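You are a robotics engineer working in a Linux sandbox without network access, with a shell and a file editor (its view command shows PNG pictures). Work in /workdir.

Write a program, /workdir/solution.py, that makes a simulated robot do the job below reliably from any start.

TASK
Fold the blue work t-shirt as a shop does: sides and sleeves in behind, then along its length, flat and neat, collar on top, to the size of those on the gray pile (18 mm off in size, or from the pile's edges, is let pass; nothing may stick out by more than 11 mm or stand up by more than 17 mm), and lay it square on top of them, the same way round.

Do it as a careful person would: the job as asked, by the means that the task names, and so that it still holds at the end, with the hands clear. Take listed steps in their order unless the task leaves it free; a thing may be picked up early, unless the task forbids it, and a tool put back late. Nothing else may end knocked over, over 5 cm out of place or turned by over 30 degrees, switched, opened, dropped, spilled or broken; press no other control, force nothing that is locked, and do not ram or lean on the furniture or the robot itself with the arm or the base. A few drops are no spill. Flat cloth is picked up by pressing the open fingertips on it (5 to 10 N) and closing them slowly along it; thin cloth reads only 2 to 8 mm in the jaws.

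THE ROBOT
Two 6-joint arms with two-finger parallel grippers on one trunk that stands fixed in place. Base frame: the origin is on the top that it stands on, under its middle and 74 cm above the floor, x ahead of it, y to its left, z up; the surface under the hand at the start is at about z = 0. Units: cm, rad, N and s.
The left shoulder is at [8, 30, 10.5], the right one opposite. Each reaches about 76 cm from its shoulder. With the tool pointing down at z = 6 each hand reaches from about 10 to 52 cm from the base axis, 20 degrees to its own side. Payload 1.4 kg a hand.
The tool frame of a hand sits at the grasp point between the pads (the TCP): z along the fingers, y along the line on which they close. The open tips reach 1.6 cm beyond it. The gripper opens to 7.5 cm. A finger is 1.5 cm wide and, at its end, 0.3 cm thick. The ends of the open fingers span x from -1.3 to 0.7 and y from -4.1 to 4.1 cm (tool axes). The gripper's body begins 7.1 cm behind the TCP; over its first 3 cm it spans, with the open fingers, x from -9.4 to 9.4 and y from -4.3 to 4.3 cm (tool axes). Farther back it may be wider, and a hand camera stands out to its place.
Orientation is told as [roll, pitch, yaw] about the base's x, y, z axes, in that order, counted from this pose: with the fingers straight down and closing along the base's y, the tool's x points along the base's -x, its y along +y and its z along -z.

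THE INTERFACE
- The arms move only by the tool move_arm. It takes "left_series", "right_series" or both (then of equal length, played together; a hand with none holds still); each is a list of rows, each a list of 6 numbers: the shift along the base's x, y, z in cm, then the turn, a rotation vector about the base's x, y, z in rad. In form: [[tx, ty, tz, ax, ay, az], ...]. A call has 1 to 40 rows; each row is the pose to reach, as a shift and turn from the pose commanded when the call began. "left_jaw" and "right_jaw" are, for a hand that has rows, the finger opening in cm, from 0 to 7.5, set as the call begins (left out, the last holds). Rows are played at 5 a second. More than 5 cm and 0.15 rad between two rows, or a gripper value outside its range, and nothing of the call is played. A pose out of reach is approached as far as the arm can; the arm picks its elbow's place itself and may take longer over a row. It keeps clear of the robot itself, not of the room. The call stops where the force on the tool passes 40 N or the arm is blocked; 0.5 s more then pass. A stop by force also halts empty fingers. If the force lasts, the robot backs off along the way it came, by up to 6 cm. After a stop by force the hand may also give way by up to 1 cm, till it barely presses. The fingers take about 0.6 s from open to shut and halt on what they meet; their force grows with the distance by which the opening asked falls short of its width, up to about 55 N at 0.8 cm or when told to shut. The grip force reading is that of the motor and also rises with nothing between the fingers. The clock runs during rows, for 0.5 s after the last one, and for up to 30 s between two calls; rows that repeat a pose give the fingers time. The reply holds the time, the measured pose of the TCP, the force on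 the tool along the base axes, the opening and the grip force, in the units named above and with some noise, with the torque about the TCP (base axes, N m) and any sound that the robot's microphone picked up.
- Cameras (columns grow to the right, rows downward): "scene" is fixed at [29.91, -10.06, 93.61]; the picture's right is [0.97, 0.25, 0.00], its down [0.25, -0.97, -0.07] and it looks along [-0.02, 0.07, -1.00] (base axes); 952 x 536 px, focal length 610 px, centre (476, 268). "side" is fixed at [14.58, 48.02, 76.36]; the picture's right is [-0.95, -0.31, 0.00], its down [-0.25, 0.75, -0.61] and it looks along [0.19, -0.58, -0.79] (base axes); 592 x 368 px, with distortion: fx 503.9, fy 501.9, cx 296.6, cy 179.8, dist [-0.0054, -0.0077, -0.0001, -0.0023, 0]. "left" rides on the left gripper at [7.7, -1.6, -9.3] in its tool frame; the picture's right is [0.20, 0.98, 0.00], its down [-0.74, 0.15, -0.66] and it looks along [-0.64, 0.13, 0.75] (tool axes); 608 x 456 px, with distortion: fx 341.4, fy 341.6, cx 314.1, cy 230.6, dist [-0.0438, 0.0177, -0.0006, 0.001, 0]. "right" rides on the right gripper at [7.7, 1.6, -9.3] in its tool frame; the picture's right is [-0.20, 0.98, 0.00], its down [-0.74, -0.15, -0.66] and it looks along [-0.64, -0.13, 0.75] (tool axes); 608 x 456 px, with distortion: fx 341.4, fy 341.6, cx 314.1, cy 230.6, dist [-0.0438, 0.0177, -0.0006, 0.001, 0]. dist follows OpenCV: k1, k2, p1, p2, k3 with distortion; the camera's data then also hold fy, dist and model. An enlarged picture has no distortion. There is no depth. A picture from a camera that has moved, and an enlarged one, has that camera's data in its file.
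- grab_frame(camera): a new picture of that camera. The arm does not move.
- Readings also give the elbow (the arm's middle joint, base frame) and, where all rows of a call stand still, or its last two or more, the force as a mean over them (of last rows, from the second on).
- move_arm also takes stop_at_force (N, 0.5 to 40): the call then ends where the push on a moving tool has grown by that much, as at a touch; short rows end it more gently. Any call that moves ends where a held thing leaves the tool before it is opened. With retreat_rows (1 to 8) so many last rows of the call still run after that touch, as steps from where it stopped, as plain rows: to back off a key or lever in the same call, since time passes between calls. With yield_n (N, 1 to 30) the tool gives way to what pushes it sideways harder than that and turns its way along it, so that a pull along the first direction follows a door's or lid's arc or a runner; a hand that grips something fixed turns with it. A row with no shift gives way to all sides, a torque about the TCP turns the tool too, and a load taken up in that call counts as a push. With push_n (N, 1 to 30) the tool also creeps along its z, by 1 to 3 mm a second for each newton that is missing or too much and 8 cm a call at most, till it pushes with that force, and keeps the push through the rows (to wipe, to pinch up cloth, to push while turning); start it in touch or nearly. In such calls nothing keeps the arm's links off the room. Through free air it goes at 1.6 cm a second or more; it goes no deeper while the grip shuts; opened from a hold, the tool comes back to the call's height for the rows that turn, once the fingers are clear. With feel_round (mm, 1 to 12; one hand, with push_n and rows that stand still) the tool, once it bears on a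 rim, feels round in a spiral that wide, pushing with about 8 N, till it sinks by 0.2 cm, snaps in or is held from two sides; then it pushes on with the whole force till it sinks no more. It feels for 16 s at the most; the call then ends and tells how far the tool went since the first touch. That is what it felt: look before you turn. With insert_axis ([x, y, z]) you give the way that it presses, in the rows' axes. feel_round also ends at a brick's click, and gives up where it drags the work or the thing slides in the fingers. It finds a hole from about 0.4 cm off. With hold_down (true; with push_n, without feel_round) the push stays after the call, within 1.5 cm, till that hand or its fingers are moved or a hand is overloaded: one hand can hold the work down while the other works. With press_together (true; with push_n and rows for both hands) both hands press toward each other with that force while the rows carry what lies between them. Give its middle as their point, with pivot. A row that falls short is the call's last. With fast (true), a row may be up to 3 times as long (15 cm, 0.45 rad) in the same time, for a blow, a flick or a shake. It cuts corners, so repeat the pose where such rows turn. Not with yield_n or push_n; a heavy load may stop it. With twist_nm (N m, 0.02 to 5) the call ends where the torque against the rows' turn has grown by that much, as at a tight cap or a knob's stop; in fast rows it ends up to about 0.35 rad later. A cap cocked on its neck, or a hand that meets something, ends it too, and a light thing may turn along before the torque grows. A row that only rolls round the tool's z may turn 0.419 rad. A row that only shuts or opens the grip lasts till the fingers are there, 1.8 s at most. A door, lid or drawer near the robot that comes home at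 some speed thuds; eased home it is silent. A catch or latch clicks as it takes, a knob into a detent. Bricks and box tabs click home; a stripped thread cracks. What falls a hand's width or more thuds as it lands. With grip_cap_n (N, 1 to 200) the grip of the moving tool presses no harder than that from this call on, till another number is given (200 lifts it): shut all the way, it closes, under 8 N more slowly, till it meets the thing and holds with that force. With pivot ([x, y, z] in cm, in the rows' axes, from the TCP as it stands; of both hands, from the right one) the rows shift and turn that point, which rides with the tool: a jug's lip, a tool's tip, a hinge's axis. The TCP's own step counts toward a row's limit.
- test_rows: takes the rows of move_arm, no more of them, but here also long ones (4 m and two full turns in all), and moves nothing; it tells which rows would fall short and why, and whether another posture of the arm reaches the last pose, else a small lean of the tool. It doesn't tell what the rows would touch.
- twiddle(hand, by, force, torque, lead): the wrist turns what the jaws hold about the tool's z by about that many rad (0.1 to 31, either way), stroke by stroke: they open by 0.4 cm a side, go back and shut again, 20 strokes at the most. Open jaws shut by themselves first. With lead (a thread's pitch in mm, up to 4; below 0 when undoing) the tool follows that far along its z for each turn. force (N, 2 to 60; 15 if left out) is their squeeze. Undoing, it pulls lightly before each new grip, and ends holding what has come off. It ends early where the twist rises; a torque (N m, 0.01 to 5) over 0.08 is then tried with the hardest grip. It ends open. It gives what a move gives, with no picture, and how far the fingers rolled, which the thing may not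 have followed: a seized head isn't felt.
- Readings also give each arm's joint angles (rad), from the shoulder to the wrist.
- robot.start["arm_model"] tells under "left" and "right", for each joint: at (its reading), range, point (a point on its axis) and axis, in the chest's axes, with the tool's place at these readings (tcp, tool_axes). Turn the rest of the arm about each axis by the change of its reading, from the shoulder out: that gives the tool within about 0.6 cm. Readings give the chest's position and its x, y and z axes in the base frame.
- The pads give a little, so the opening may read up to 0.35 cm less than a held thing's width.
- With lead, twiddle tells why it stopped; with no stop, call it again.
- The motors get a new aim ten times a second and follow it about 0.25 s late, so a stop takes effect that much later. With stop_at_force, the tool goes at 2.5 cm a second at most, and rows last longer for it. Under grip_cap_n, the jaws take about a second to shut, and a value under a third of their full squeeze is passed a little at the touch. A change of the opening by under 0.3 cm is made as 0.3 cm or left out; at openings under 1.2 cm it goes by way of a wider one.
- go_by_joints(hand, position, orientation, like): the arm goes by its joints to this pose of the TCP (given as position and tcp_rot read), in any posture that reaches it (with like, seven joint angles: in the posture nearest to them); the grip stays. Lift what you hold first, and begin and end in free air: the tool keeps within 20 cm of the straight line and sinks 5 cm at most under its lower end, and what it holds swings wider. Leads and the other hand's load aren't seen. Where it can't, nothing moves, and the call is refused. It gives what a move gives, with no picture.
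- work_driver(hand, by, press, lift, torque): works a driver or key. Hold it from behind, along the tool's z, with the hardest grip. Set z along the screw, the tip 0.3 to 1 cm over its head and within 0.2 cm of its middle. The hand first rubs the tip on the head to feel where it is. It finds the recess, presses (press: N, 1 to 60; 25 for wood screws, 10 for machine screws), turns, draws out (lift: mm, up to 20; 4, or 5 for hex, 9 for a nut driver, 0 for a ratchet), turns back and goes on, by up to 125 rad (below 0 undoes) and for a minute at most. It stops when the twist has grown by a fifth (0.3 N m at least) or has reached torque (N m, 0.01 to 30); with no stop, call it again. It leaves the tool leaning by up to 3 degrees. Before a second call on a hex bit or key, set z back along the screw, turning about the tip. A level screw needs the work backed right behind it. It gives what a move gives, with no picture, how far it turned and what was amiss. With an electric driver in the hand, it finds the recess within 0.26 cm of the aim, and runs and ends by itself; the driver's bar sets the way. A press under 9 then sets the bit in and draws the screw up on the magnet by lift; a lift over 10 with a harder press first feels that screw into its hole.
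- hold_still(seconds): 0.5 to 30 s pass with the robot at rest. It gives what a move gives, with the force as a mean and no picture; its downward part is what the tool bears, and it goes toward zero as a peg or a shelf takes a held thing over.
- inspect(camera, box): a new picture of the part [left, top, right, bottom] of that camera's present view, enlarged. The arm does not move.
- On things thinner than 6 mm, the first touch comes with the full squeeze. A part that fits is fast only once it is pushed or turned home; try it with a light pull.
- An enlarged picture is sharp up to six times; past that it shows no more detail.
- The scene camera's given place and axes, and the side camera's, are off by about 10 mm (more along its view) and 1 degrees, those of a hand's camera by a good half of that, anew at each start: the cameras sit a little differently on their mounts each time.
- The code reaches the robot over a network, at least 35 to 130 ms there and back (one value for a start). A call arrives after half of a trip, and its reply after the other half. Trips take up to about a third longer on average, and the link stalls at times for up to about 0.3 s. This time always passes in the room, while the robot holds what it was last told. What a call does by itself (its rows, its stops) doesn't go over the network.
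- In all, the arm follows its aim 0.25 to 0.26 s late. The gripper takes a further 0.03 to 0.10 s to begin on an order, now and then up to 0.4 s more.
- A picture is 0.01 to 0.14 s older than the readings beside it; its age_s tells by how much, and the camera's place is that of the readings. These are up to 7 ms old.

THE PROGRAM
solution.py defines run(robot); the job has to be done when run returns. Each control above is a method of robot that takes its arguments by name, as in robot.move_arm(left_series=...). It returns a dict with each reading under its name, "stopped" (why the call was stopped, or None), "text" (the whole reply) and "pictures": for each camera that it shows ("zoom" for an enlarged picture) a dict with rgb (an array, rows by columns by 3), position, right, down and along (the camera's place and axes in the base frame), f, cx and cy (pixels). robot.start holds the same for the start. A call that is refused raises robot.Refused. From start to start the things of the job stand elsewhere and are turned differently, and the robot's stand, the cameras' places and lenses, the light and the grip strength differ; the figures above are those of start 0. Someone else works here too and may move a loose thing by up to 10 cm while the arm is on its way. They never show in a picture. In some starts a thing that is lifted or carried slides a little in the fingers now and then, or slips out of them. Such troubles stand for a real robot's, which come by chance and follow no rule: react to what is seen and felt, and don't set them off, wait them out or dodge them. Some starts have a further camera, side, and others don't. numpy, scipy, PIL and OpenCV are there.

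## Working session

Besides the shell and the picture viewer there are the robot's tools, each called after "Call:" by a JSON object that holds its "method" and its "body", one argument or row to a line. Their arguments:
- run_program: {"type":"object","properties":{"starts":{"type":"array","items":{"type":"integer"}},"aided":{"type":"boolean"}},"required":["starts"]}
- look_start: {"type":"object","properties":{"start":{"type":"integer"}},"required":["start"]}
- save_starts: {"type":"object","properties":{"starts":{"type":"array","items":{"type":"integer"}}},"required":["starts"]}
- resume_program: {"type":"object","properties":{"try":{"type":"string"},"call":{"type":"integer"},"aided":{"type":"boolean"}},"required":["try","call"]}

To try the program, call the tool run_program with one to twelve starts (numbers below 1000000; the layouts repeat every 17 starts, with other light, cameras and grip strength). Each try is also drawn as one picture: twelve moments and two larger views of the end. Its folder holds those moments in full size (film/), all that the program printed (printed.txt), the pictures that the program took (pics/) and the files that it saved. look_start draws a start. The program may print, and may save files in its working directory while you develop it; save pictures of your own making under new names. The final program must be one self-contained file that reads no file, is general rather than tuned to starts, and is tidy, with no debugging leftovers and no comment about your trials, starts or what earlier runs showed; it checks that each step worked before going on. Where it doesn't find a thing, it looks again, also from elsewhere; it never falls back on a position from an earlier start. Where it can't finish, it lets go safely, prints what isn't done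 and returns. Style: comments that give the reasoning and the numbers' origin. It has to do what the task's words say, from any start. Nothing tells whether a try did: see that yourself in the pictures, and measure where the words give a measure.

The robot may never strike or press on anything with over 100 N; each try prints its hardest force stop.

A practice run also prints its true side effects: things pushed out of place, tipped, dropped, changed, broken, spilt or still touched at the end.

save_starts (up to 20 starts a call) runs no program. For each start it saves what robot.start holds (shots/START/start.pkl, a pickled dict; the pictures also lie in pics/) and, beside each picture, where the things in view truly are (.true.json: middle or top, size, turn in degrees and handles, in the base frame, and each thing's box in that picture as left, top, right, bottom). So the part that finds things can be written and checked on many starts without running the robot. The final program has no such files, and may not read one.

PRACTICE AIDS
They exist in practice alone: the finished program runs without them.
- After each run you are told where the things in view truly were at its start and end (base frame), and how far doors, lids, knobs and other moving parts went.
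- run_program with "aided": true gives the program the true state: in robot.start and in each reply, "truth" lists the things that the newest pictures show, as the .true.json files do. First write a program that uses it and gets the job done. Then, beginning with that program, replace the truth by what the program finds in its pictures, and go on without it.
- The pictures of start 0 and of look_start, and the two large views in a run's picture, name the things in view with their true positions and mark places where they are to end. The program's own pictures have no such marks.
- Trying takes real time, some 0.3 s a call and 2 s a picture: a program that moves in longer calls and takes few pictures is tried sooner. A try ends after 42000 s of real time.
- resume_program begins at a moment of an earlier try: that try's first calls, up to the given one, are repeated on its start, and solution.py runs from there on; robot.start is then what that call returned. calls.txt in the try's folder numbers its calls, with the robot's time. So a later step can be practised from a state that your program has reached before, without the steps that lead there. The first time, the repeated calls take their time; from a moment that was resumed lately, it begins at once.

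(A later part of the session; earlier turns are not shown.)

```bash
cd /workdir; cat src/5_job.py
```

```text
# ---------------------------------------------------------------- finding things

def over(pose, points, z, yaw, tilt=0.0):
    """States for both hands, from places and yaws in the pose's own axes."""
    states = np.zeros((2, 6))
    states[:, :2], states[:, 2] = to_base(pose, points), z
    states[:, 3], states[:, 4] = pose[2] + np.asarray(yaw), tilt
    return states


def left_only(state):
    return np.array([state, PARKED[0, RIGHT]])


def observe(arms, find, what):
    """What find() makes of the scene with the hands out of the way, and that view."""
    for place in PARKED:
        arms.travel(arms.reachable(place))
        view = arms.look("scene")
        found = find(view)
        if found is not None:
            return found, view
    raise GiveUp(what + " is not to be seen")


def survey(arms):
    """Calibrate on the spread shirt, and return the pile's pose."""
    # Each hand's camera looks at its end of the shirt twice, turned by 35 degrees in between,
    # which tells the error of its mount from that of the wrist.
    stops = [([[38, 4], [8, 5]], rad([-115, -65])), ([[42, 0], [10, 0]], rad([-150, -30]))]
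    for _ in range(3):
        shirt, view = observe(arms, find_spread_shirt, "the spread blue shirt")
        if abs(wrap(shirt[2] - np.pi / 2)) > rad(45):
            raise GiveUp("the shirt doesn't lie with its hem to the left hand and its collar to the right")
        views = [view]
        for points, yaws in stops:
            arms.travel(arms.reachable(over(shirt, points, 13, yaws)), **jaws(BOTH, 0))
            views += [arms.look(camera) for camera in ("left", "right", "scene")]
        _, mounts, slack, share = calibrate(views, shirt)
        log("cal", share, np.degrees(slack[:, :3]).ravel(), slack[:, 3:].ravel())
        if share > 0.7:
            arms.learn(mounts, slack)
            pile = find_pile(views[-1])
            return observe(arms, find_pile, "the gray pile")[0] if pile is None else pile
    raise GiveUp("the cameras don't agree on where the shirt lies")


def approach(arms, hands, find, what, plan, opening, floor):
    """Find the cloth, plan on it and bring the hands over their grips; anew if it has been moved."""
    for _ in range(4):
        found, before = observe(arms, find, what)
        legs = plan(found)
        arms.travel(arms.at_height(hands, floor + 3, legs[0][0]), **jaws(hands, opening))
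        hull = cv2.convexHull(blue_outline(before, floor).astype(np.float32))[:, 0]
        now = blue_outline(arms.look("scene"), floor)
        now = now[before.clear(before.sights_to(now, floor))]
        if np.sum(outside(hull, now) > 1.0) < 10:
            return found, legs
        log("MOVED")
    raise GiveUp(what + " doesn't stay in its place")


def plan_legs(arms, legs, level=False):
    """Settle the legs of one hold together.

    The first row stands for the pinch and the last 3 cm down to it; there both fingers must be level.
    """
    rows = np.concatenate([legs[0][:1] + [0, 0, 3, 0, 0, 0]] + [leg[1:] for leg in legs])
    stiffness = np.tile([3, 1e4, 0.6] if level else [3, 0.3, 0.6], (len(rows), 2, 1))
    stiffness[0] = [10, 1e4, 3]
    rows = settle(rows, stiffness, arms.slack)
    ends = np.cumsum([0] + [len(leg) - 1 for leg in legs])
    return [rows[a:b + 1] for a, b in zip(ends, ends[1:])]


def slide(arms, hands, z, near, places, yaws, way):
    """Slide the shirt over the table under spread fingertips, through the poses that way() gives.

    Cloth grips cloth better than it grips the table, so all layers go along.
    """
    def plan(found):
        poses = np.array([found[0], *way(found[0])])
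        rows = [over(pose, places, z, yaws) for a, b in zip(poses, poses[1:]) for pose in np.linspace(a, b, 6)]
        return plan_legs(arms, [paced([row if hands == BOTH else left_only(row[LEFT]) for row in rows], 2.0, 0.07)], True)

    _, (rows,) = approach(arms, hands, lambda view: find_folded(view, z, near), "the blue shirt", plan, 7.5, z)
    arms.press(hands, z, V['force'])
    here = arms.where()
    for hand in hands:
        give = np.linalg.norm(rows[:, hand, :2] - FEET[hand], axis=1)
        rows[:, hand, 2] = here[hand, 2] - V['force'] * give / 225
    arms.play(rows)
    snap(arms, "scene")
    arms.go(arms.at_height(hands, z + 4), 2.2)


# ---------------------------------------------------------------- the sides

FAR, NEAR = -1, 1    # the sign of each side in the shirt's own axes


def with_sides_in(sides):
    """The shirt's outline with those sides folded away."""
    across = np.clip(SHIRT[:, 1], -10 if FAR in sides else -99, 10 if NEAR in sides else 99)
    return np.c_[SHIRT[:, 0], across]


def plan_side(arms, shirt, side, inset):
    """Lift the line of the fold until the side hangs, carry it inward, and lay it back outward.

    The hanging side meets the table on the inner side of the line, so it ends up behind the front.
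    """
    half = np.array([V['half'][0], V['half'][1 if side == FAR else 2]]) - inset
    grips = np.c_[[44.15, 3.35], side * half]
    # Each row: inward and up at the hem, inward and up at the shoulder, degrees of tilt.  The heights
    # are what hangs from each hand: 8 cm of side at the hem, 18 cm of sleeve at the shoulder.
    path = np.array([[0, 0.4, 0, 0.4, 0], [1, 3.5, 1.5, 6, 0], [3, 6.5, 5, 12, 0], [6, 8.7, 10, 16.5, 6],
                     [10.2, 9.2, 15, 17.3, 15], [9.2, 5.7, 14, 15.5, 21], [5, 4.5, 7, 12, 30],
                     [1.5, 3.2, 2, 7, 30], [-1.5, 2, -1.5, 2.8, 30], [-3, 1.5, -3, 1.5, 30]])
    path[3:6, 2:4] += (10.35 - (V['half'][1] + V['half'][2]) / 2) * np.array([[0, .8], [.6, .8], [.6, .6]])
    if side == FAR:    # a hem that lies near the robot is drawn farther out, to leave room for the hand
        path[5:, 0] -= np.clip(31 - to_base(shirt, [48, 0])[0], 0, 10) * np.array([0.1, 0.35, 0.65, 0.9, 1])
    # The cameras point away from each other, unless the right wrist can't roll that far.
    roll = wrap(shirt[2] - heading(to_base(shirt, grips[RIGHT] + [0, 3]) - FEET[RIGHT]))
    yaws = np.array([-np.pi, -np.pi if roll > rad(118) else 0])
    way, span = [], np.linalg.norm(grips[LEFT] - grips[RIGHT])
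    for row in path:
        points = grips - np.outer(row[[0, 2]], [0, side])
        points[LEFT, 0] -= span - np.sqrt(span ** 2 - np.sum((row[:2] - row[2:4]) ** 2))
        way.append(over(shirt, points, row[[1, 3]], yaws, -side * np.cos(yaws) * rad(row[4])))
    return plan_legs(arms, [paced(way[:5], 2.1), paced(way[4:], 2.1)])


def fold_side(arms, side, done):
    before, after = with_sides_in(done), with_sides_in(done + [side])
    for inset in (0, 1):
        _, legs = approach(arms, BOTH, lambda view: find_spread_shirt(view, before), "the blue shirt",
                           lambda shirt: plan_side(arms, shirt, side, inset), 4, SHIRT_Z)
        arms.pinch(BOTH, 4, SHIRT_Z, 8.5, EMPTY)
        for leg in legs:
            arms.carry(BOTH, leg)
        arms.set_jaws(BOTH, 3.5)
        arms.play(arms.steer([arms.aim - np.c_[3 * tool_axes(arms.aim)[..., 2], np.zeros((2, 3))]], 3))
        shirt, view = observe(arms, lambda view: find_spread_shirt(view, after, 0.5), "the blue shirt")
        edge = np.sort(side * to_own(shirt, blue_outline(view, SHIRT_Z))[:, 1])[-4]
        log("side", side, shirt, edge)
        if edge < 12.5:
            return
    raise GiveUp("a side or sleeve still shows")


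# ---------------------------------------------------------------- the length

def turn_strip(arms, pile):
    """Turn the strip to point away from the robot, so that the hands can work side by side."""
    goal = np.r_[np.array([V['neck'], -6 if pile[1] > 30 else -10]) + 23.3 * unit(rad(V['f'])), rad(V['f'])]

    def way(pose):    # the collar passes outside the right arm's foot
        return [[max(goal[0], 33), (pose[1] + goal[1]) / 2, (pose[2] + goal[2]) / 2], goal]

    slide(arms, BOTH, 0.6, np.pi / 2, [[15, 0], [-10, 0]], rad([-110, 10]), way)


def abreast(strip, at, inset, along_edge=False):
    """A function that gives both hands' states, so far on from a hold across the strip."""
    pose, (left, right, _), _ = strip
    across = np.array([np.polyval(left, at) - inset, np.polyval(right, at) + inset])

    def both(on, z, tilt=0, wider=0):
        points = np.c_[[at + on] * 2, across + [wider, -wider]]
        if along_edge:
            return over(pose, points, z, 0) + [0, 0, 0, 0, 0, rad(tilt)]
        return over(pose, points, z, rad([-90, 90]), rad([tilt, -tilt])) + [0, 0, 0, 0, 0, rad(14)]
    return both


def hold_across(arms, plan, opening, thickness, inward=0, fast=None):
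    strip, legs = approach(arms, BOTH, lambda view: find_folded(view, 0.6, 0.2), "the narrowed shirt", plan, opening, 0.5)
    log("strip", strip[0], 2 * strip[2], strip[1])
    arms.pinch(BOTH, opening, 0.5, 8, thickness, inward * np.outer([-1, 1], unit(strip[0][2] + np.pi / 2)))
    for number, leg in enumerate(legs):
        arms.carry(BOTH, leg, fast=number == fast)
        snap(arms, "scene", "side", "left", "right")
    arms.set_jaws(BOTH, 4)
    arms.play(arms.steer([arms.aim - np.c_[3 * tool_axes(arms.aim)[..., 2], np.zeros((2, 3))]], 3))


def plan_tuck(arms, strip):
    p = V['p']
    both = abreast(strip, strip[2] - p, V['inset'])
    short = np.array([[0, .4], [1, 3.5], [3, 6.5], [6, 8.7], [10.2, 9.2], [9.2, 5.7], [5, 4.5], [1.5, 3.2], [-1.5, 2.2], [-3, 1.8]])
    long = np.array([[0, .4], [2, 6], [6, 12], [11, 16.5], [15, 17.5], [14, 15.5], [7, 12], [2, 7], [-2, 3], [-4, 1.8]])
    path = short + (p - V['open1'] / 2 - 6.2) / 9.8 * (long - short)
    way = [both(-back, z, -tilt) for (back, z), tilt in zip(path, [0, 0, 0, 6, 15, 20, 20, 15, 10, 5])]
    return plan_legs(arms, [paced(way[:5], 2.1), paced(way[4:], 2.1)])


def plan_roll(arms, strip):
    both, h = abreast(strip, 25.3 - strip[2], V['inset']), V['h']
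    rise = [both(0, 0.5), both(1, 6, 0), both(4.5, h - 2, 8), both(23 - h, h, 15)]
    lower = [rise[-1], both(17, h - 1, 20), both(21.5, 8, 25), both(23, 4, 25), both(24, 2.2, 25, 0.3)]
    return plan_legs(arms, [paced(rise, 2.1), paced(lower, 2.1)])


def plan_tent(arms, strip):
    both, h = abreast(strip, 0.8, V['inset']), V['h']
    end = 34.7 - h
    rise = [both(0, 0.5), both(-0.3, 2), both(1.7 - h, h)]
    cross = [rise[-1], both(end - 12, h, 5), both(end - 6.5, 11, 10)]
    lower = [cross[-1], both(end - 3, 6.5, 12), both(end - 1, 3.3, 12, 0.3), both(end, 2.2, 12, 0.3)]
    return plan_legs(arms, [paced(rise, 2.1), paced(cross, 10.4, 0.2), paced(lower, 2.1)])


def plan_book(arms, strip):
    s, h, along = V['s'], V['h'], V['along']
    both = abreast(strip, s + 1.4 - strip[2], 2.6 if along else V['inset'], along)
    gathered, narrow = (0, -V['open2'] / 2 + 0.3) if along else (V['open2'] / 2 - 0.3, 0)
    fold = 2 * strip[2] - 1.4
    end = 2 * fold - 47.3
    tilt = V['tilt']
    if fold > 42:
        end = 13
        rise = [both(0, 0.5), both(2, 12, 10), both(6, 30, 45), both(10, 45, 70)]
        turn = [rise[-1], both(11, 42, 65), both(25, 33, 55), both(end + 44.5 - s - h, h, 30)]
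        legs = [paced(rise, 3.5), paced(turn, 3.5)]
    else:
        turn = [both(0, 0.5, 0, narrow), both(0.5, 3, 0, narrow), both(0.75 * h, h, 0, narrow), both(end + 49.5 - 2 * s - 2 * gathered - h, h, 30, narrow)]
        legs = [paced(turn, 2.6)]
    free = 23.7 - s - gathered
    close = [turn[-1], both(end + free - np.sqrt(free ** 2 - 11 ** 2) + 3.5, 12, 20, narrow)]
    down = [close[-1], both(end + 2.2, 7, (20 + tilt) / 2, narrow), both(end + 0.5, 4.2, tilt, narrow), both(end, 2.0, tilt, narrow + 0.3)]
    legs = plan_legs(arms, legs + [paced(close, 2.1), paced(down, 1.8)])
    if along:
        legs[0][0, :, :2] = both(0, 0)[:, :2]
    return legs


def fold_length(arms, pile):
    turn_strip(arms, pile)
    mode = V['mode']
    if mode in ("roll", "book"):
        STAGE[:] = ['g', 0]
        hold_across(arms, lambda strip: plan_tuck(arms, strip), V['open1'], 0.3)
    STAGE[:] = ['h', 0]
    if mode == "roll":
        hold_across(arms, lambda strip: plan_roll(arms, strip), 6, 0.3)
    elif mode == "tent":
        hold_across(arms, lambda strip: plan_tent(arms, strip), 6, 0.3, fast=1)
    else:
        hold_across(arms, lambda strip: plan_book(arms, strip), V['open2'], 0.3, V['along'] * (V['open2'] / 2 - 0.3))


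# ---------------------------------------------------------------- onto the pile

TRAIL = 15.5    # cloth drawn by a corner turns about a point this far behind the fingers, like a trailer


def above_pile(arms, pile):
    """The left hand's place for a picture of the whole pile from 36 cm, past its shut fingers."""
    states = left_only([0, 0, 0, pile[2] + rad(95), rad(-20), rad(-25)])
    for _ in range(4):
        states[LEFT, :3] = np.r_[pile[:2], 5] - tool_axes(states[LEFT]) @ [-8.8, 1.9, 22]
        states = arms.reachable(states)
    return states


def measure_pile(arms, pile):
    """The pile's pose as seen from above, from where the hand will let go, and by the scene camera.

    Each view is off by up to 1 cm in a way of its own, so the shirt is only ever compared with the
    pile as the same view shows it.  Also returns the hand's place for the view from above.
    """
    for _ in range(3):
        station = above_pile(arms, pile)
        arms.travel(station, **jaws([LEFT], 0))
        from_above = find_pile(arms.look("left"))
        if from_above is not None and np.linalg.norm((from_above - pile)[:2]) < 4:
            break
        pile = observe(arms, find_pile, "the gray pile")[0] if from_above is None else from_above
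    else:
        raise GiveUp("the gray pile is not to be seen from above")
    arms.travel(arms.reachable(left_only(over(from_above, [4, 8.5], 11, rad(-80))[LEFT])))
    close = fit_pile([arms.look("left")], from_above, reaches=(3, 1.5, 1))[0]
    arms.travel(arms.reachable(PARKED[1]))
    scene = fit_pile([arms.look("scene")], close, reaches=(3, 1.5, 1))[0]
    log("piles", pile, from_above, close, scene)
    return station, from_above, close, scene


def towing_way(grip, angle, goal, goal_angle):
    """Places and headings for the trailer's turning point: a curve, then 5 cm straight on."""
    start, end = grip - TRAIL * unit(angle), goal - TRAIL * unit(goal_angle)
    if np.linalg.norm(end - start) < 8:    # too near for a curve: steer across and straighten out
        steer = goal_angle + np.clip(wrap(heading(end - start) - goal_angle), -0.12, 0.12)
        steer = steer if np.linalg.norm(end - start) > 3 else goal_angle
        end = start + max((end - start) @ unit(steer), 0.1) * unit(steer)
        return np.linspace(start, end, 14), np.interp(range(14), [0, 3, 10, 13], [angle, steer, steer, goal_angle])
    bend = end - 5 * unit(goal_angle)
    handle = np.linalg.norm(bend - start)
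    curve = CubicHermiteSpline([0, 1], [start, bend], handle * unit(np.array([angle, goal_angle])))
    steps = np.linspace(0, 1, 13)
    return np.vstack([curve(steps), end]), np.unwrap(np.r_[heading(curve(steps, 1)), goal_angle])


def towed_heading(points, grip, angle, shape):
    """The held shirt's heading, from its sides and fold; shape is its outline around the fingers.

    The cloth near the fingers is lifted and the hem unrolls at the back, so neither is used.
    """
    own = to_own(np.r_[grip, angle], points)
    points = points[(np.linalg.norm(own, axis=1) > 9) & (own[:, 0] > shape[:, 0].min() + 6)]
    change, left = robust_fit(lambda x: outside(shape, to_own(np.r_[grip, angle] + x, points)) * 3,
                              [1.5, 1.5, 0.25], (9, 6, 4, 3, 2, 2))
    log("  towed", change[:2], np.degrees(change[2]).round(1), len(left), np.sum(abs(left) < 3))
    return change[:2], angle + change[2]


def tow(arms, pile, seen_pile, near):
    """Take the folded shirt by the left corner of its fold and draw it up onto the pile.

    Lifted, it would fall open; drawn, it keeps its shape, and the pile's edge unrolls its hem.
    """
    # The fingers close along the shirt if the wrist can roll that far at the end.
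    yaw = max(-np.pi / 2, heading(to_base(pile, [9, 8]) - FEET[LEFT]) - rad(110) - pile[2])

    def plan(package):
        pose, (side, _, front), half_length = package
        corner = np.array([np.polyval(front, 9), np.polyval(side, half_length - 2)])
        return plan_legs(arms, [np.array([left_only(over(pose, corner - V['corner'], z, yaw)[LEFT]) for z in (1, 4)])])

    (pose, (left, right, _), half_length), legs = approach(
        arms, [LEFT], lambda view: find_folded(view, 1.2, near), "the folded shirt", plan, 6, 1.0)
    log("package", pose[:2], np.degrees(pose[2]), 2 * half_length, np.polyval(left - right, [3 - half_length, half_length]))
    if not 10 < half_length < 16:
        raise GiveUp("the fold along the length didn't hold")
    arms.pinch([LEFT], 6, 1.0, 7, 0.5)
    held = to_own(pose, legs[0][0, LEFT, :2]) - [2.0, 0.9]    # the pinch gathers that much cloth
    ends = np.array([-half_length, half_length])
    shape = np.vstack([np.c_[ends, np.polyval(right, ends)], np.c_[ends, np.polyval(left, ends)][::-1]]) - held
    diagonal, angle = heading(held), pose[2]
    yaw = arms.aim[LEFT, 3] - angle
    goal = to_base(pile, held + [0.3, 0.25])                  # the pile gives by about that much
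    arms.go(left_only(np.r_[arms.where()[LEFT, :2] + 1.5 * unit(angle + diagonal), 6, arms.aim[LEFT, 3:]]), 2.2)
    offset = np.zeros(2)
    for rest in (22, 12, 5, 0):
        points, angles = towing_way(arms.where()[LEFT, :2], angle + diagonal, goal - offset, pile[2] + diagonal)
        to_go = np.r_[np.cumsum(np.linalg.norm(np.diff(points, axis=0), axis=1)[::-1])[::-1], 0]
        if rest and to_go[0] < rest + 1:
            continue
        way = np.zeros((len(points), 6))
        reach = points + TRAIL * unit(angles) - FEET[LEFT]
        way[:, :2] = FEET[LEFT] + reach * np.maximum(1, 19 / np.linalg.norm(reach, axis=1))[:, None]
        way[:, 2], way[:, 3] = np.interp(to_go, [0, 10], [6.5, V['zd']]), angles - diagonal + yaw
        way = [*way[to_go > rest][1:], [np.interp(-rest, -to_go, column) for column in way.T]]
        if not arms.carry([LEFT], arms.steer([left_only(state) for state in way], 2.2)):
            raise GiveUp("the shirt slipped out of the fingers on its way to the pile")
        outline = to_base(pile, to_own(seen_pile, draped_outline(arms.look("scene"), seen_pile)))
        expected = np.interp(-rest, -to_go, angles) - diagonal
        offset, angle = towed_heading(outline, arms.where()[LEFT, :2], expected, shape)
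        log("DRAG", rest, "expected", np.degrees(expected - pile[2]).round(1), "seen", np.degrees(angle - pile[2]).round(1),
            "middle", to_own(pile, to_base(np.r_[arms.where()[LEFT, :2] + offset, angle], -held)))
        snap(arms, "left", "side")
    arms.go(arms.at_height([LEFT], 5.8))
    arms.set_jaws([LEFT], 5)


def judge(arms, station, from_above, from_scene):
    """The shirt's pose in the pile's axes, and its half size along them."""
    arms.travel(station, 13)
    arms.set_jaws([LEFT], 0)
    above = to_own(from_above, draped_outline(arms.look("left"), from_above))
    arms.travel(arms.reachable(PARKED[1]), 13)
    scene = to_own(from_scene, draped_outline(arms.look("scene"), from_scene))
    snap(arms, "side")
    result = None
    for name, points in (("both", np.vstack([above, scene])), ("above", above), ("scene", scene)):
        found = square_up(points, np.zeros(3), HALF_SIZE[0]) if len(points) > 40 else None
        if found is not None:
            low, high = np.percentile(points, [0.5, 99.5], axis=0)
            log("JUDGE", name, (low + high) / 2, np.degrees(found[0][2]).round(1), "size", high - low)
            result = np.r_[(low + high) / 2, found[0][2]], (high - low) / 2
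    if result is None:
        raise GiveUp("the shirt is not on the pile")
    return result


def towing_start(pile):
    """Where the shirt lies best: as straight behind its goal as the left arm's foot allows."""
    for bend in rad(np.arange(0, 60, 2)):
        for distance in range(26, 45):
            pose = np.r_[to_base(pile, -5 * unit(rad(42)) - (distance - 5) * unit(rad(42) + bend)), pile[2] + 1.6 * bend]
            if outside(FOLDED, to_own(pile, to_base(pose, FOLDED * 1.1))).min() > 3:
                break
        if pose[0] > 26:
            break
    return pose


def lay_on_pile(arms, pile):
    station, from_above, pile, from_scene = measure_pile(arms, pile)
    start = towing_start(pile)
    if V['slide']:
        slide(arms, [LEFT], 1.2, 0.2, [[0, 0], [0, 0]], rad(-90), lambda pose: [start])
    log("start", start)
    tow(arms, pile, from_scene, start[2] if V['slide'] else 0.2)
    error, half_size = judge(arms, station, from_above, from_scene)
    if abs(half_size - HALF_SIZE).max() > 0.9:
        raise GiveUp("the shirt is on the pile, but measures %.1f by %.1f cm" % tuple(2 * half_size))
    if (abs(error[:2]) + abs(half_size - HALF_SIZE)).max() > 1.8:
        raise GiveUp("the shirt is on the pile, but not square with it")


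def run(robot):
    arms = Arms(robot)
    to_do = ["folding the sides in", "folding the shirt along its length", "laying it square on the pile"]
    try:
        pile = survey(arms)
        fold_side(arms, FAR, [])
        fold_side(arms, NEAR, [FAR])
        to_do.pop(0)
        fold_length(arms, pile)
        to_do.pop(0)
        lay_on_pile(arms, pile)
        print("Done: the folded shirt lies on the pile.")
    except (GiveUp, robot.Refused) as reason:
        print("Not done: %s (%s)." % (", ".join(to_do), reason))
    try:
        arms.set_jaws(BOTH, 5)
        arms.travel(arms.reachable(PARKED[1]), 14)
    except (GiveUp, robot.Refused) as reason:
        print("The hands are open but not parked (%s)." % reason)
```

```bash
cd /workdir; cat src/4_arms.py; cat src/1_base.py
```

```text
# ---------------------------------------------------------------- moving

BOTH = [LEFT, RIGHT]
# Two places beside the work, from which the hands hide none of it.
PARKED = np.array([[[24, 52, 14, rad(30), 0, 0], [29, -48, 12, rad(10), 0, 0]],
                   [[17, 57, 14, rad(60), 0, 0], [27, -55, 14, rad(-20), 0, 0]]])
EMPTY = 0.12    # a single layer of cloth, doubled by the pinch, reads 0.17 cm


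class Arms:
    """Plays rows of states for both hands, and takes pictures."""

    def __init__(self, robot):
        self.robot, self.last = robot, robot.start
        self.sent = [self.read(hand) for hand in BOTH]
        self.learn(np.zeros((3, 6)), np.zeros((2, 5)))

    def learn(self, mounts, slack):
        self.mounts, self.slack = mounts, slack
        self.aim = self.states(self.sent)

    def read(self, hand):
        turn = Rotation.from_euler("xyz", self.last[HANDS[hand] + "_tcp_rot"])
        return np.array(self.last[HANDS[hand] + "_position"]), turn.as_matrix() @ DOWN

    def states(self, poses):
        """The true states that belong to two TCPs with their axes, as the robot counts them."""
        found = []
        for hand, (tcp, frame) in enumerate(poses):
            tip, slack = tcp + TIP * frame[:, 2], self.slack[hand]
            turn = Rotation.from_rotvec(slack_turn(hand, tip, frame, slack)) * Rotation.from_matrix(frame @ DOWN)
            yaw, tilt, lean = turn.as_euler("ZXY") * [1, 1, -1]
            outward = heading(tip[:2] - FEET[hand])
            found.append(np.r_[tip + np.r_[slack[3:], 0], outward + wrap(yaw - outward), tilt, lean])
        return np.array(found)

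    def where(self):
        return self.states([self.read(hand) for hand in BOTH])

    def widths(self):
        return np.array([self.last[name + "_gripper_width"] for name in HANDS])

    def look(self, camera):
        picture = self.robot.grab_frame(camera=camera)["pictures"][camera]
        balls = [arm_shape(hand, state, self.slack[hand])[1] for hand, state in enumerate(self.where())]
        if camera not in HANDS:
            return View(picture, balls).correct(self.mounts, self.slack)
        hand = HANDS.index(camera)
        tcp, frame = self.read(hand)
        view = View(picture, balls, hand, tcp + TIP * frame[:, 2], frame, self.widths()[hand])
        return view.correct(self.mounts, self.slack)

    def play(self, rows, fast=False, **options):
        """Go through the rows, the first of which stands for the present aim.  False if cut short."""
        rows = np.concatenate([self.aim[None], rows[1:]])
        # A row may be 5 cm and 0.15 rad long, a fast one three times that; longer ones are divided.
        frames = tool_axes(rows)
        turns = np.arccos(np.clip(((frames[1:] * frames[:-1]).sum((-1, -2)) - 1) / 2, -1, 1))
        lengths = np.maximum(np.linalg.norm(np.diff(rows[..., :3], axis=0), axis=-1) / 4.7, turns / 0.14)
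        parts = 1 + (lengths.max(1) / (3 if fast else 1)).astype(int)
        rows = np.concatenate([np.linspace(a, b, n + 1)[1:] for a, b, n in zip(rows, rows[1:], parts)])
        for call in np.array_split(rows, (len(rows) + 39) // 40):
            series, ends = {}, []
            for hand, (start, start_frame) in enumerate(self.sent):
                tcp, frame = command(hand, call[:, hand], self.slack[hand])
                turn = Rotation.from_matrix(frame @ start_frame.T).as_rotvec()
                series[HANDS[hand] + "_series"] = np.c_[tcp - start, turn].round(5).tolist()
                ends.append((tcp[-1], frame[-1]))
            self.last = self.robot.move_arm(fast=bool(fast), **series, **options)
            self.sent, self.aim = ends, call[-1].copy()
            if self.last["stopped"] or "out of reach" in self.last["text"]:
                self.sent, self.aim = [self.read(hand) for hand in BOTH], self.where()
                return False
        return True

    def go(self, goal, step=4.4, **options):
        count = int(np.linalg.norm((goal - self.aim)[:, :3], axis=1).max() / step) + 2
        return self.play(np.linspace(self.aim, goal, count), **options)

    def at_height(self, hands, z, states=None):
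        states = np.array(self.aim if states is None else states)
        states[hands, 2] = z
        return states

    def reachable(self, states):
        return settle([states], [1, 0.3, 0.3], self.slack)[0]

    def steer(self, way, step):
        """Rows from the present aim along the way, within the arms' limits."""
        rows = paced([self.aim, *way], step)
        stiffness = np.tile([1, 0.3, 0.6], (len(rows), 2, 1))
        stiffness[0] = 1e4
        return settle(rows, stiffness, self.slack)

    def travel(self, goal, height=10, **options):
        """Empty hands go straight up, across at least at that height, and down to the goal."""
        for attempt in range(3):
            start, end = (self.at_height(BOTH, np.maximum(s[:, 2], height), s) for s in (self.aim, goal))
            # If they were in each other's way, one goes after the other.
            first = [np.array([start[LEFT], end[RIGHT]]), np.array([end[LEFT], start[RIGHT]])]
            rows = paced([self.aim, start, *first[:attempt][-1:], end, goal], 4.2, 0.11)
            stiffness = np.full((len(rows), 1, 1), 0.05)
            stiffness[[0, -1]] = 1e4
            self.play(settle(rows, stiffness, self.slack), **options)
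            if abs((self.aim - goal) * [1, 1, 1, 8, 8, 8]).max() < 1:
                return
        raise GiveUp("the hands' way is blocked")

    def set_jaws(self, hands, opening, shift=np.zeros((2, 2))):
        self.go(self.aim + np.c_[shift, np.zeros((2, 4))], 0.45, grip_cap_n=40, **jaws(hands, opening))
        for _ in range(3):
            if abs(self.widths()[hands] - opening).max() > 1.6:
                self.go(self.aim)

    def press(self, hands, floor, force):
        """Set the fingertips on cloth that lies at about the height floor, with that force.

        Friction spoils the force readings, so the arm's own give is used: it presses with
        225 / r newtons for each cm that its aim lies too deep, r cm from its first axis.
        """
        self.go(self.at_height(hands, floor - 0.7), step=1.7)
        here = self.where()
        depth = here[:, 2] - force * np.linalg.norm(here[:, :2] - FEET, axis=1) / 225
        self.go(self.at_height(hands, depth[hands]))

    def pinch(self, hands, opening, floor, force, thickness, shift=np.zeros((2, 2))):
        """Pinch up cloth from just above it.  A hand that gets too few layers tries again, harder."""
        for attempt in range(3):
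            if attempt:
                self.go(self.at_height(hands, floor + 1))
                self.set_jaws(hands, min(opening + attempt * 0.75, 7.5))
                self.go(self.at_height(hands, floor + 3))
            self.press(hands, floor, force + 1.5 * attempt)
            self.set_jaws(hands, 0, shift * (attempt == 0))
            hands = [hand for hand in hands if self.widths()[hand] < thickness]
            if not hands:
                return
        if self.widths()[hands].min() < EMPTY:
            raise GiveUp("the fingers get no hold of the cloth")

    def carry(self, hands, rows, **options):
        """Play the rows, going on after a stop for as long as the hands hold the cloth."""
        for _ in range(4):
            done = self.play(rows, **options)
            if self.widths()[hands].min() < EMPTY:
                return False
            rows = rows[np.linalg.norm((rows - self.aim)[..., :3], axis=(1, 2)).argmin() + 1:]
            if done or len(rows) < 2:
                return True
        return False


def jaws(hands, opening):
    return {HANDS[hand] + "_jaw": opening for hand in hands}


import cv2
import numpy as np
from scipy.interpolate import CubicHermiteSpline
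from scipy.linalg import block_diag
from scipy.ndimage import map_coordinates
from scipy.spatial.transform import Rotation

HANDS = ("left", "right")
LEFT, RIGHT = 0, 1
rad = np.radians


class GiveUp(Exception):
    """The job cannot go on; the text says why."""


# ---------------------------------------------------------------- plane geometry
# A pose is (x, y, heading).  Its own axes are (along the heading, to the left of it).

def unit(angle):
    return np.stack([np.cos(angle), np.sin(angle)], -1)


def heading(vector):
    return np.arctan2(vector[..., 1], vector[..., 0])


def wrap(angle):
    return (angle + np.pi) % (2 * np.pi) - np.pi


def axes(angle):
    return np.array([unit(angle), unit(angle + np.pi / 2)])


def to_base(pose, points):
    return pose[:2] + np.asarray(points, float) @ axes(pose[2])


def to_own(pose, points):
    return (np.asarray(points, float) - pose[:2]) @ axes(pose[2]).T


def outside(polygon, points):
    """Distance of each point from an anticlockwise polygon, negative within it."""
    side = np.roll(polygon, -1, 0) - polygon
    reach = points[:, None] - polygon
    along = np.clip((reach * side).sum(-1) / ((side * side).sum(-1) + 1e-9), 0, 1)
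    distance = np.linalg.norm(reach - along[..., None] * side, axis=-1).min(1)
    winding = wrap(np.diff(heading(reach), append=heading(reach[:, :1]))).sum(1)
    return np.where(abs(winding) > np.pi, -distance, distance)


def robust_fit(residuals, spread, widths):
    """Parameters (prior: 0 +- spread) that bring the residuals, in pixels, to zero.

    Each pass ignores what lies well beyond its width, so the fit goes from coarse to fine.
    Neighbouring edge points err together, so six of them count as one.
    """
    spread = np.asarray(spread, float)
    x, eye = np.zeros(len(spread)), np.eye(len(spread))
    for width in widths:
        now = residuals(x * spread)
        slope = np.stack([(residuals((x + 0.01 * e) * spread) - now) * 100 for e in eye], 1)
        weight = 1 / (1 + (now / width) ** 2) ** 2 / width ** 2 / 6
        x -= np.linalg.solve(slope.T @ (weight[:, None] * slope) + eye, slope.T @ (weight * now) + x)
    return x * spread, residuals(x * spread)
```

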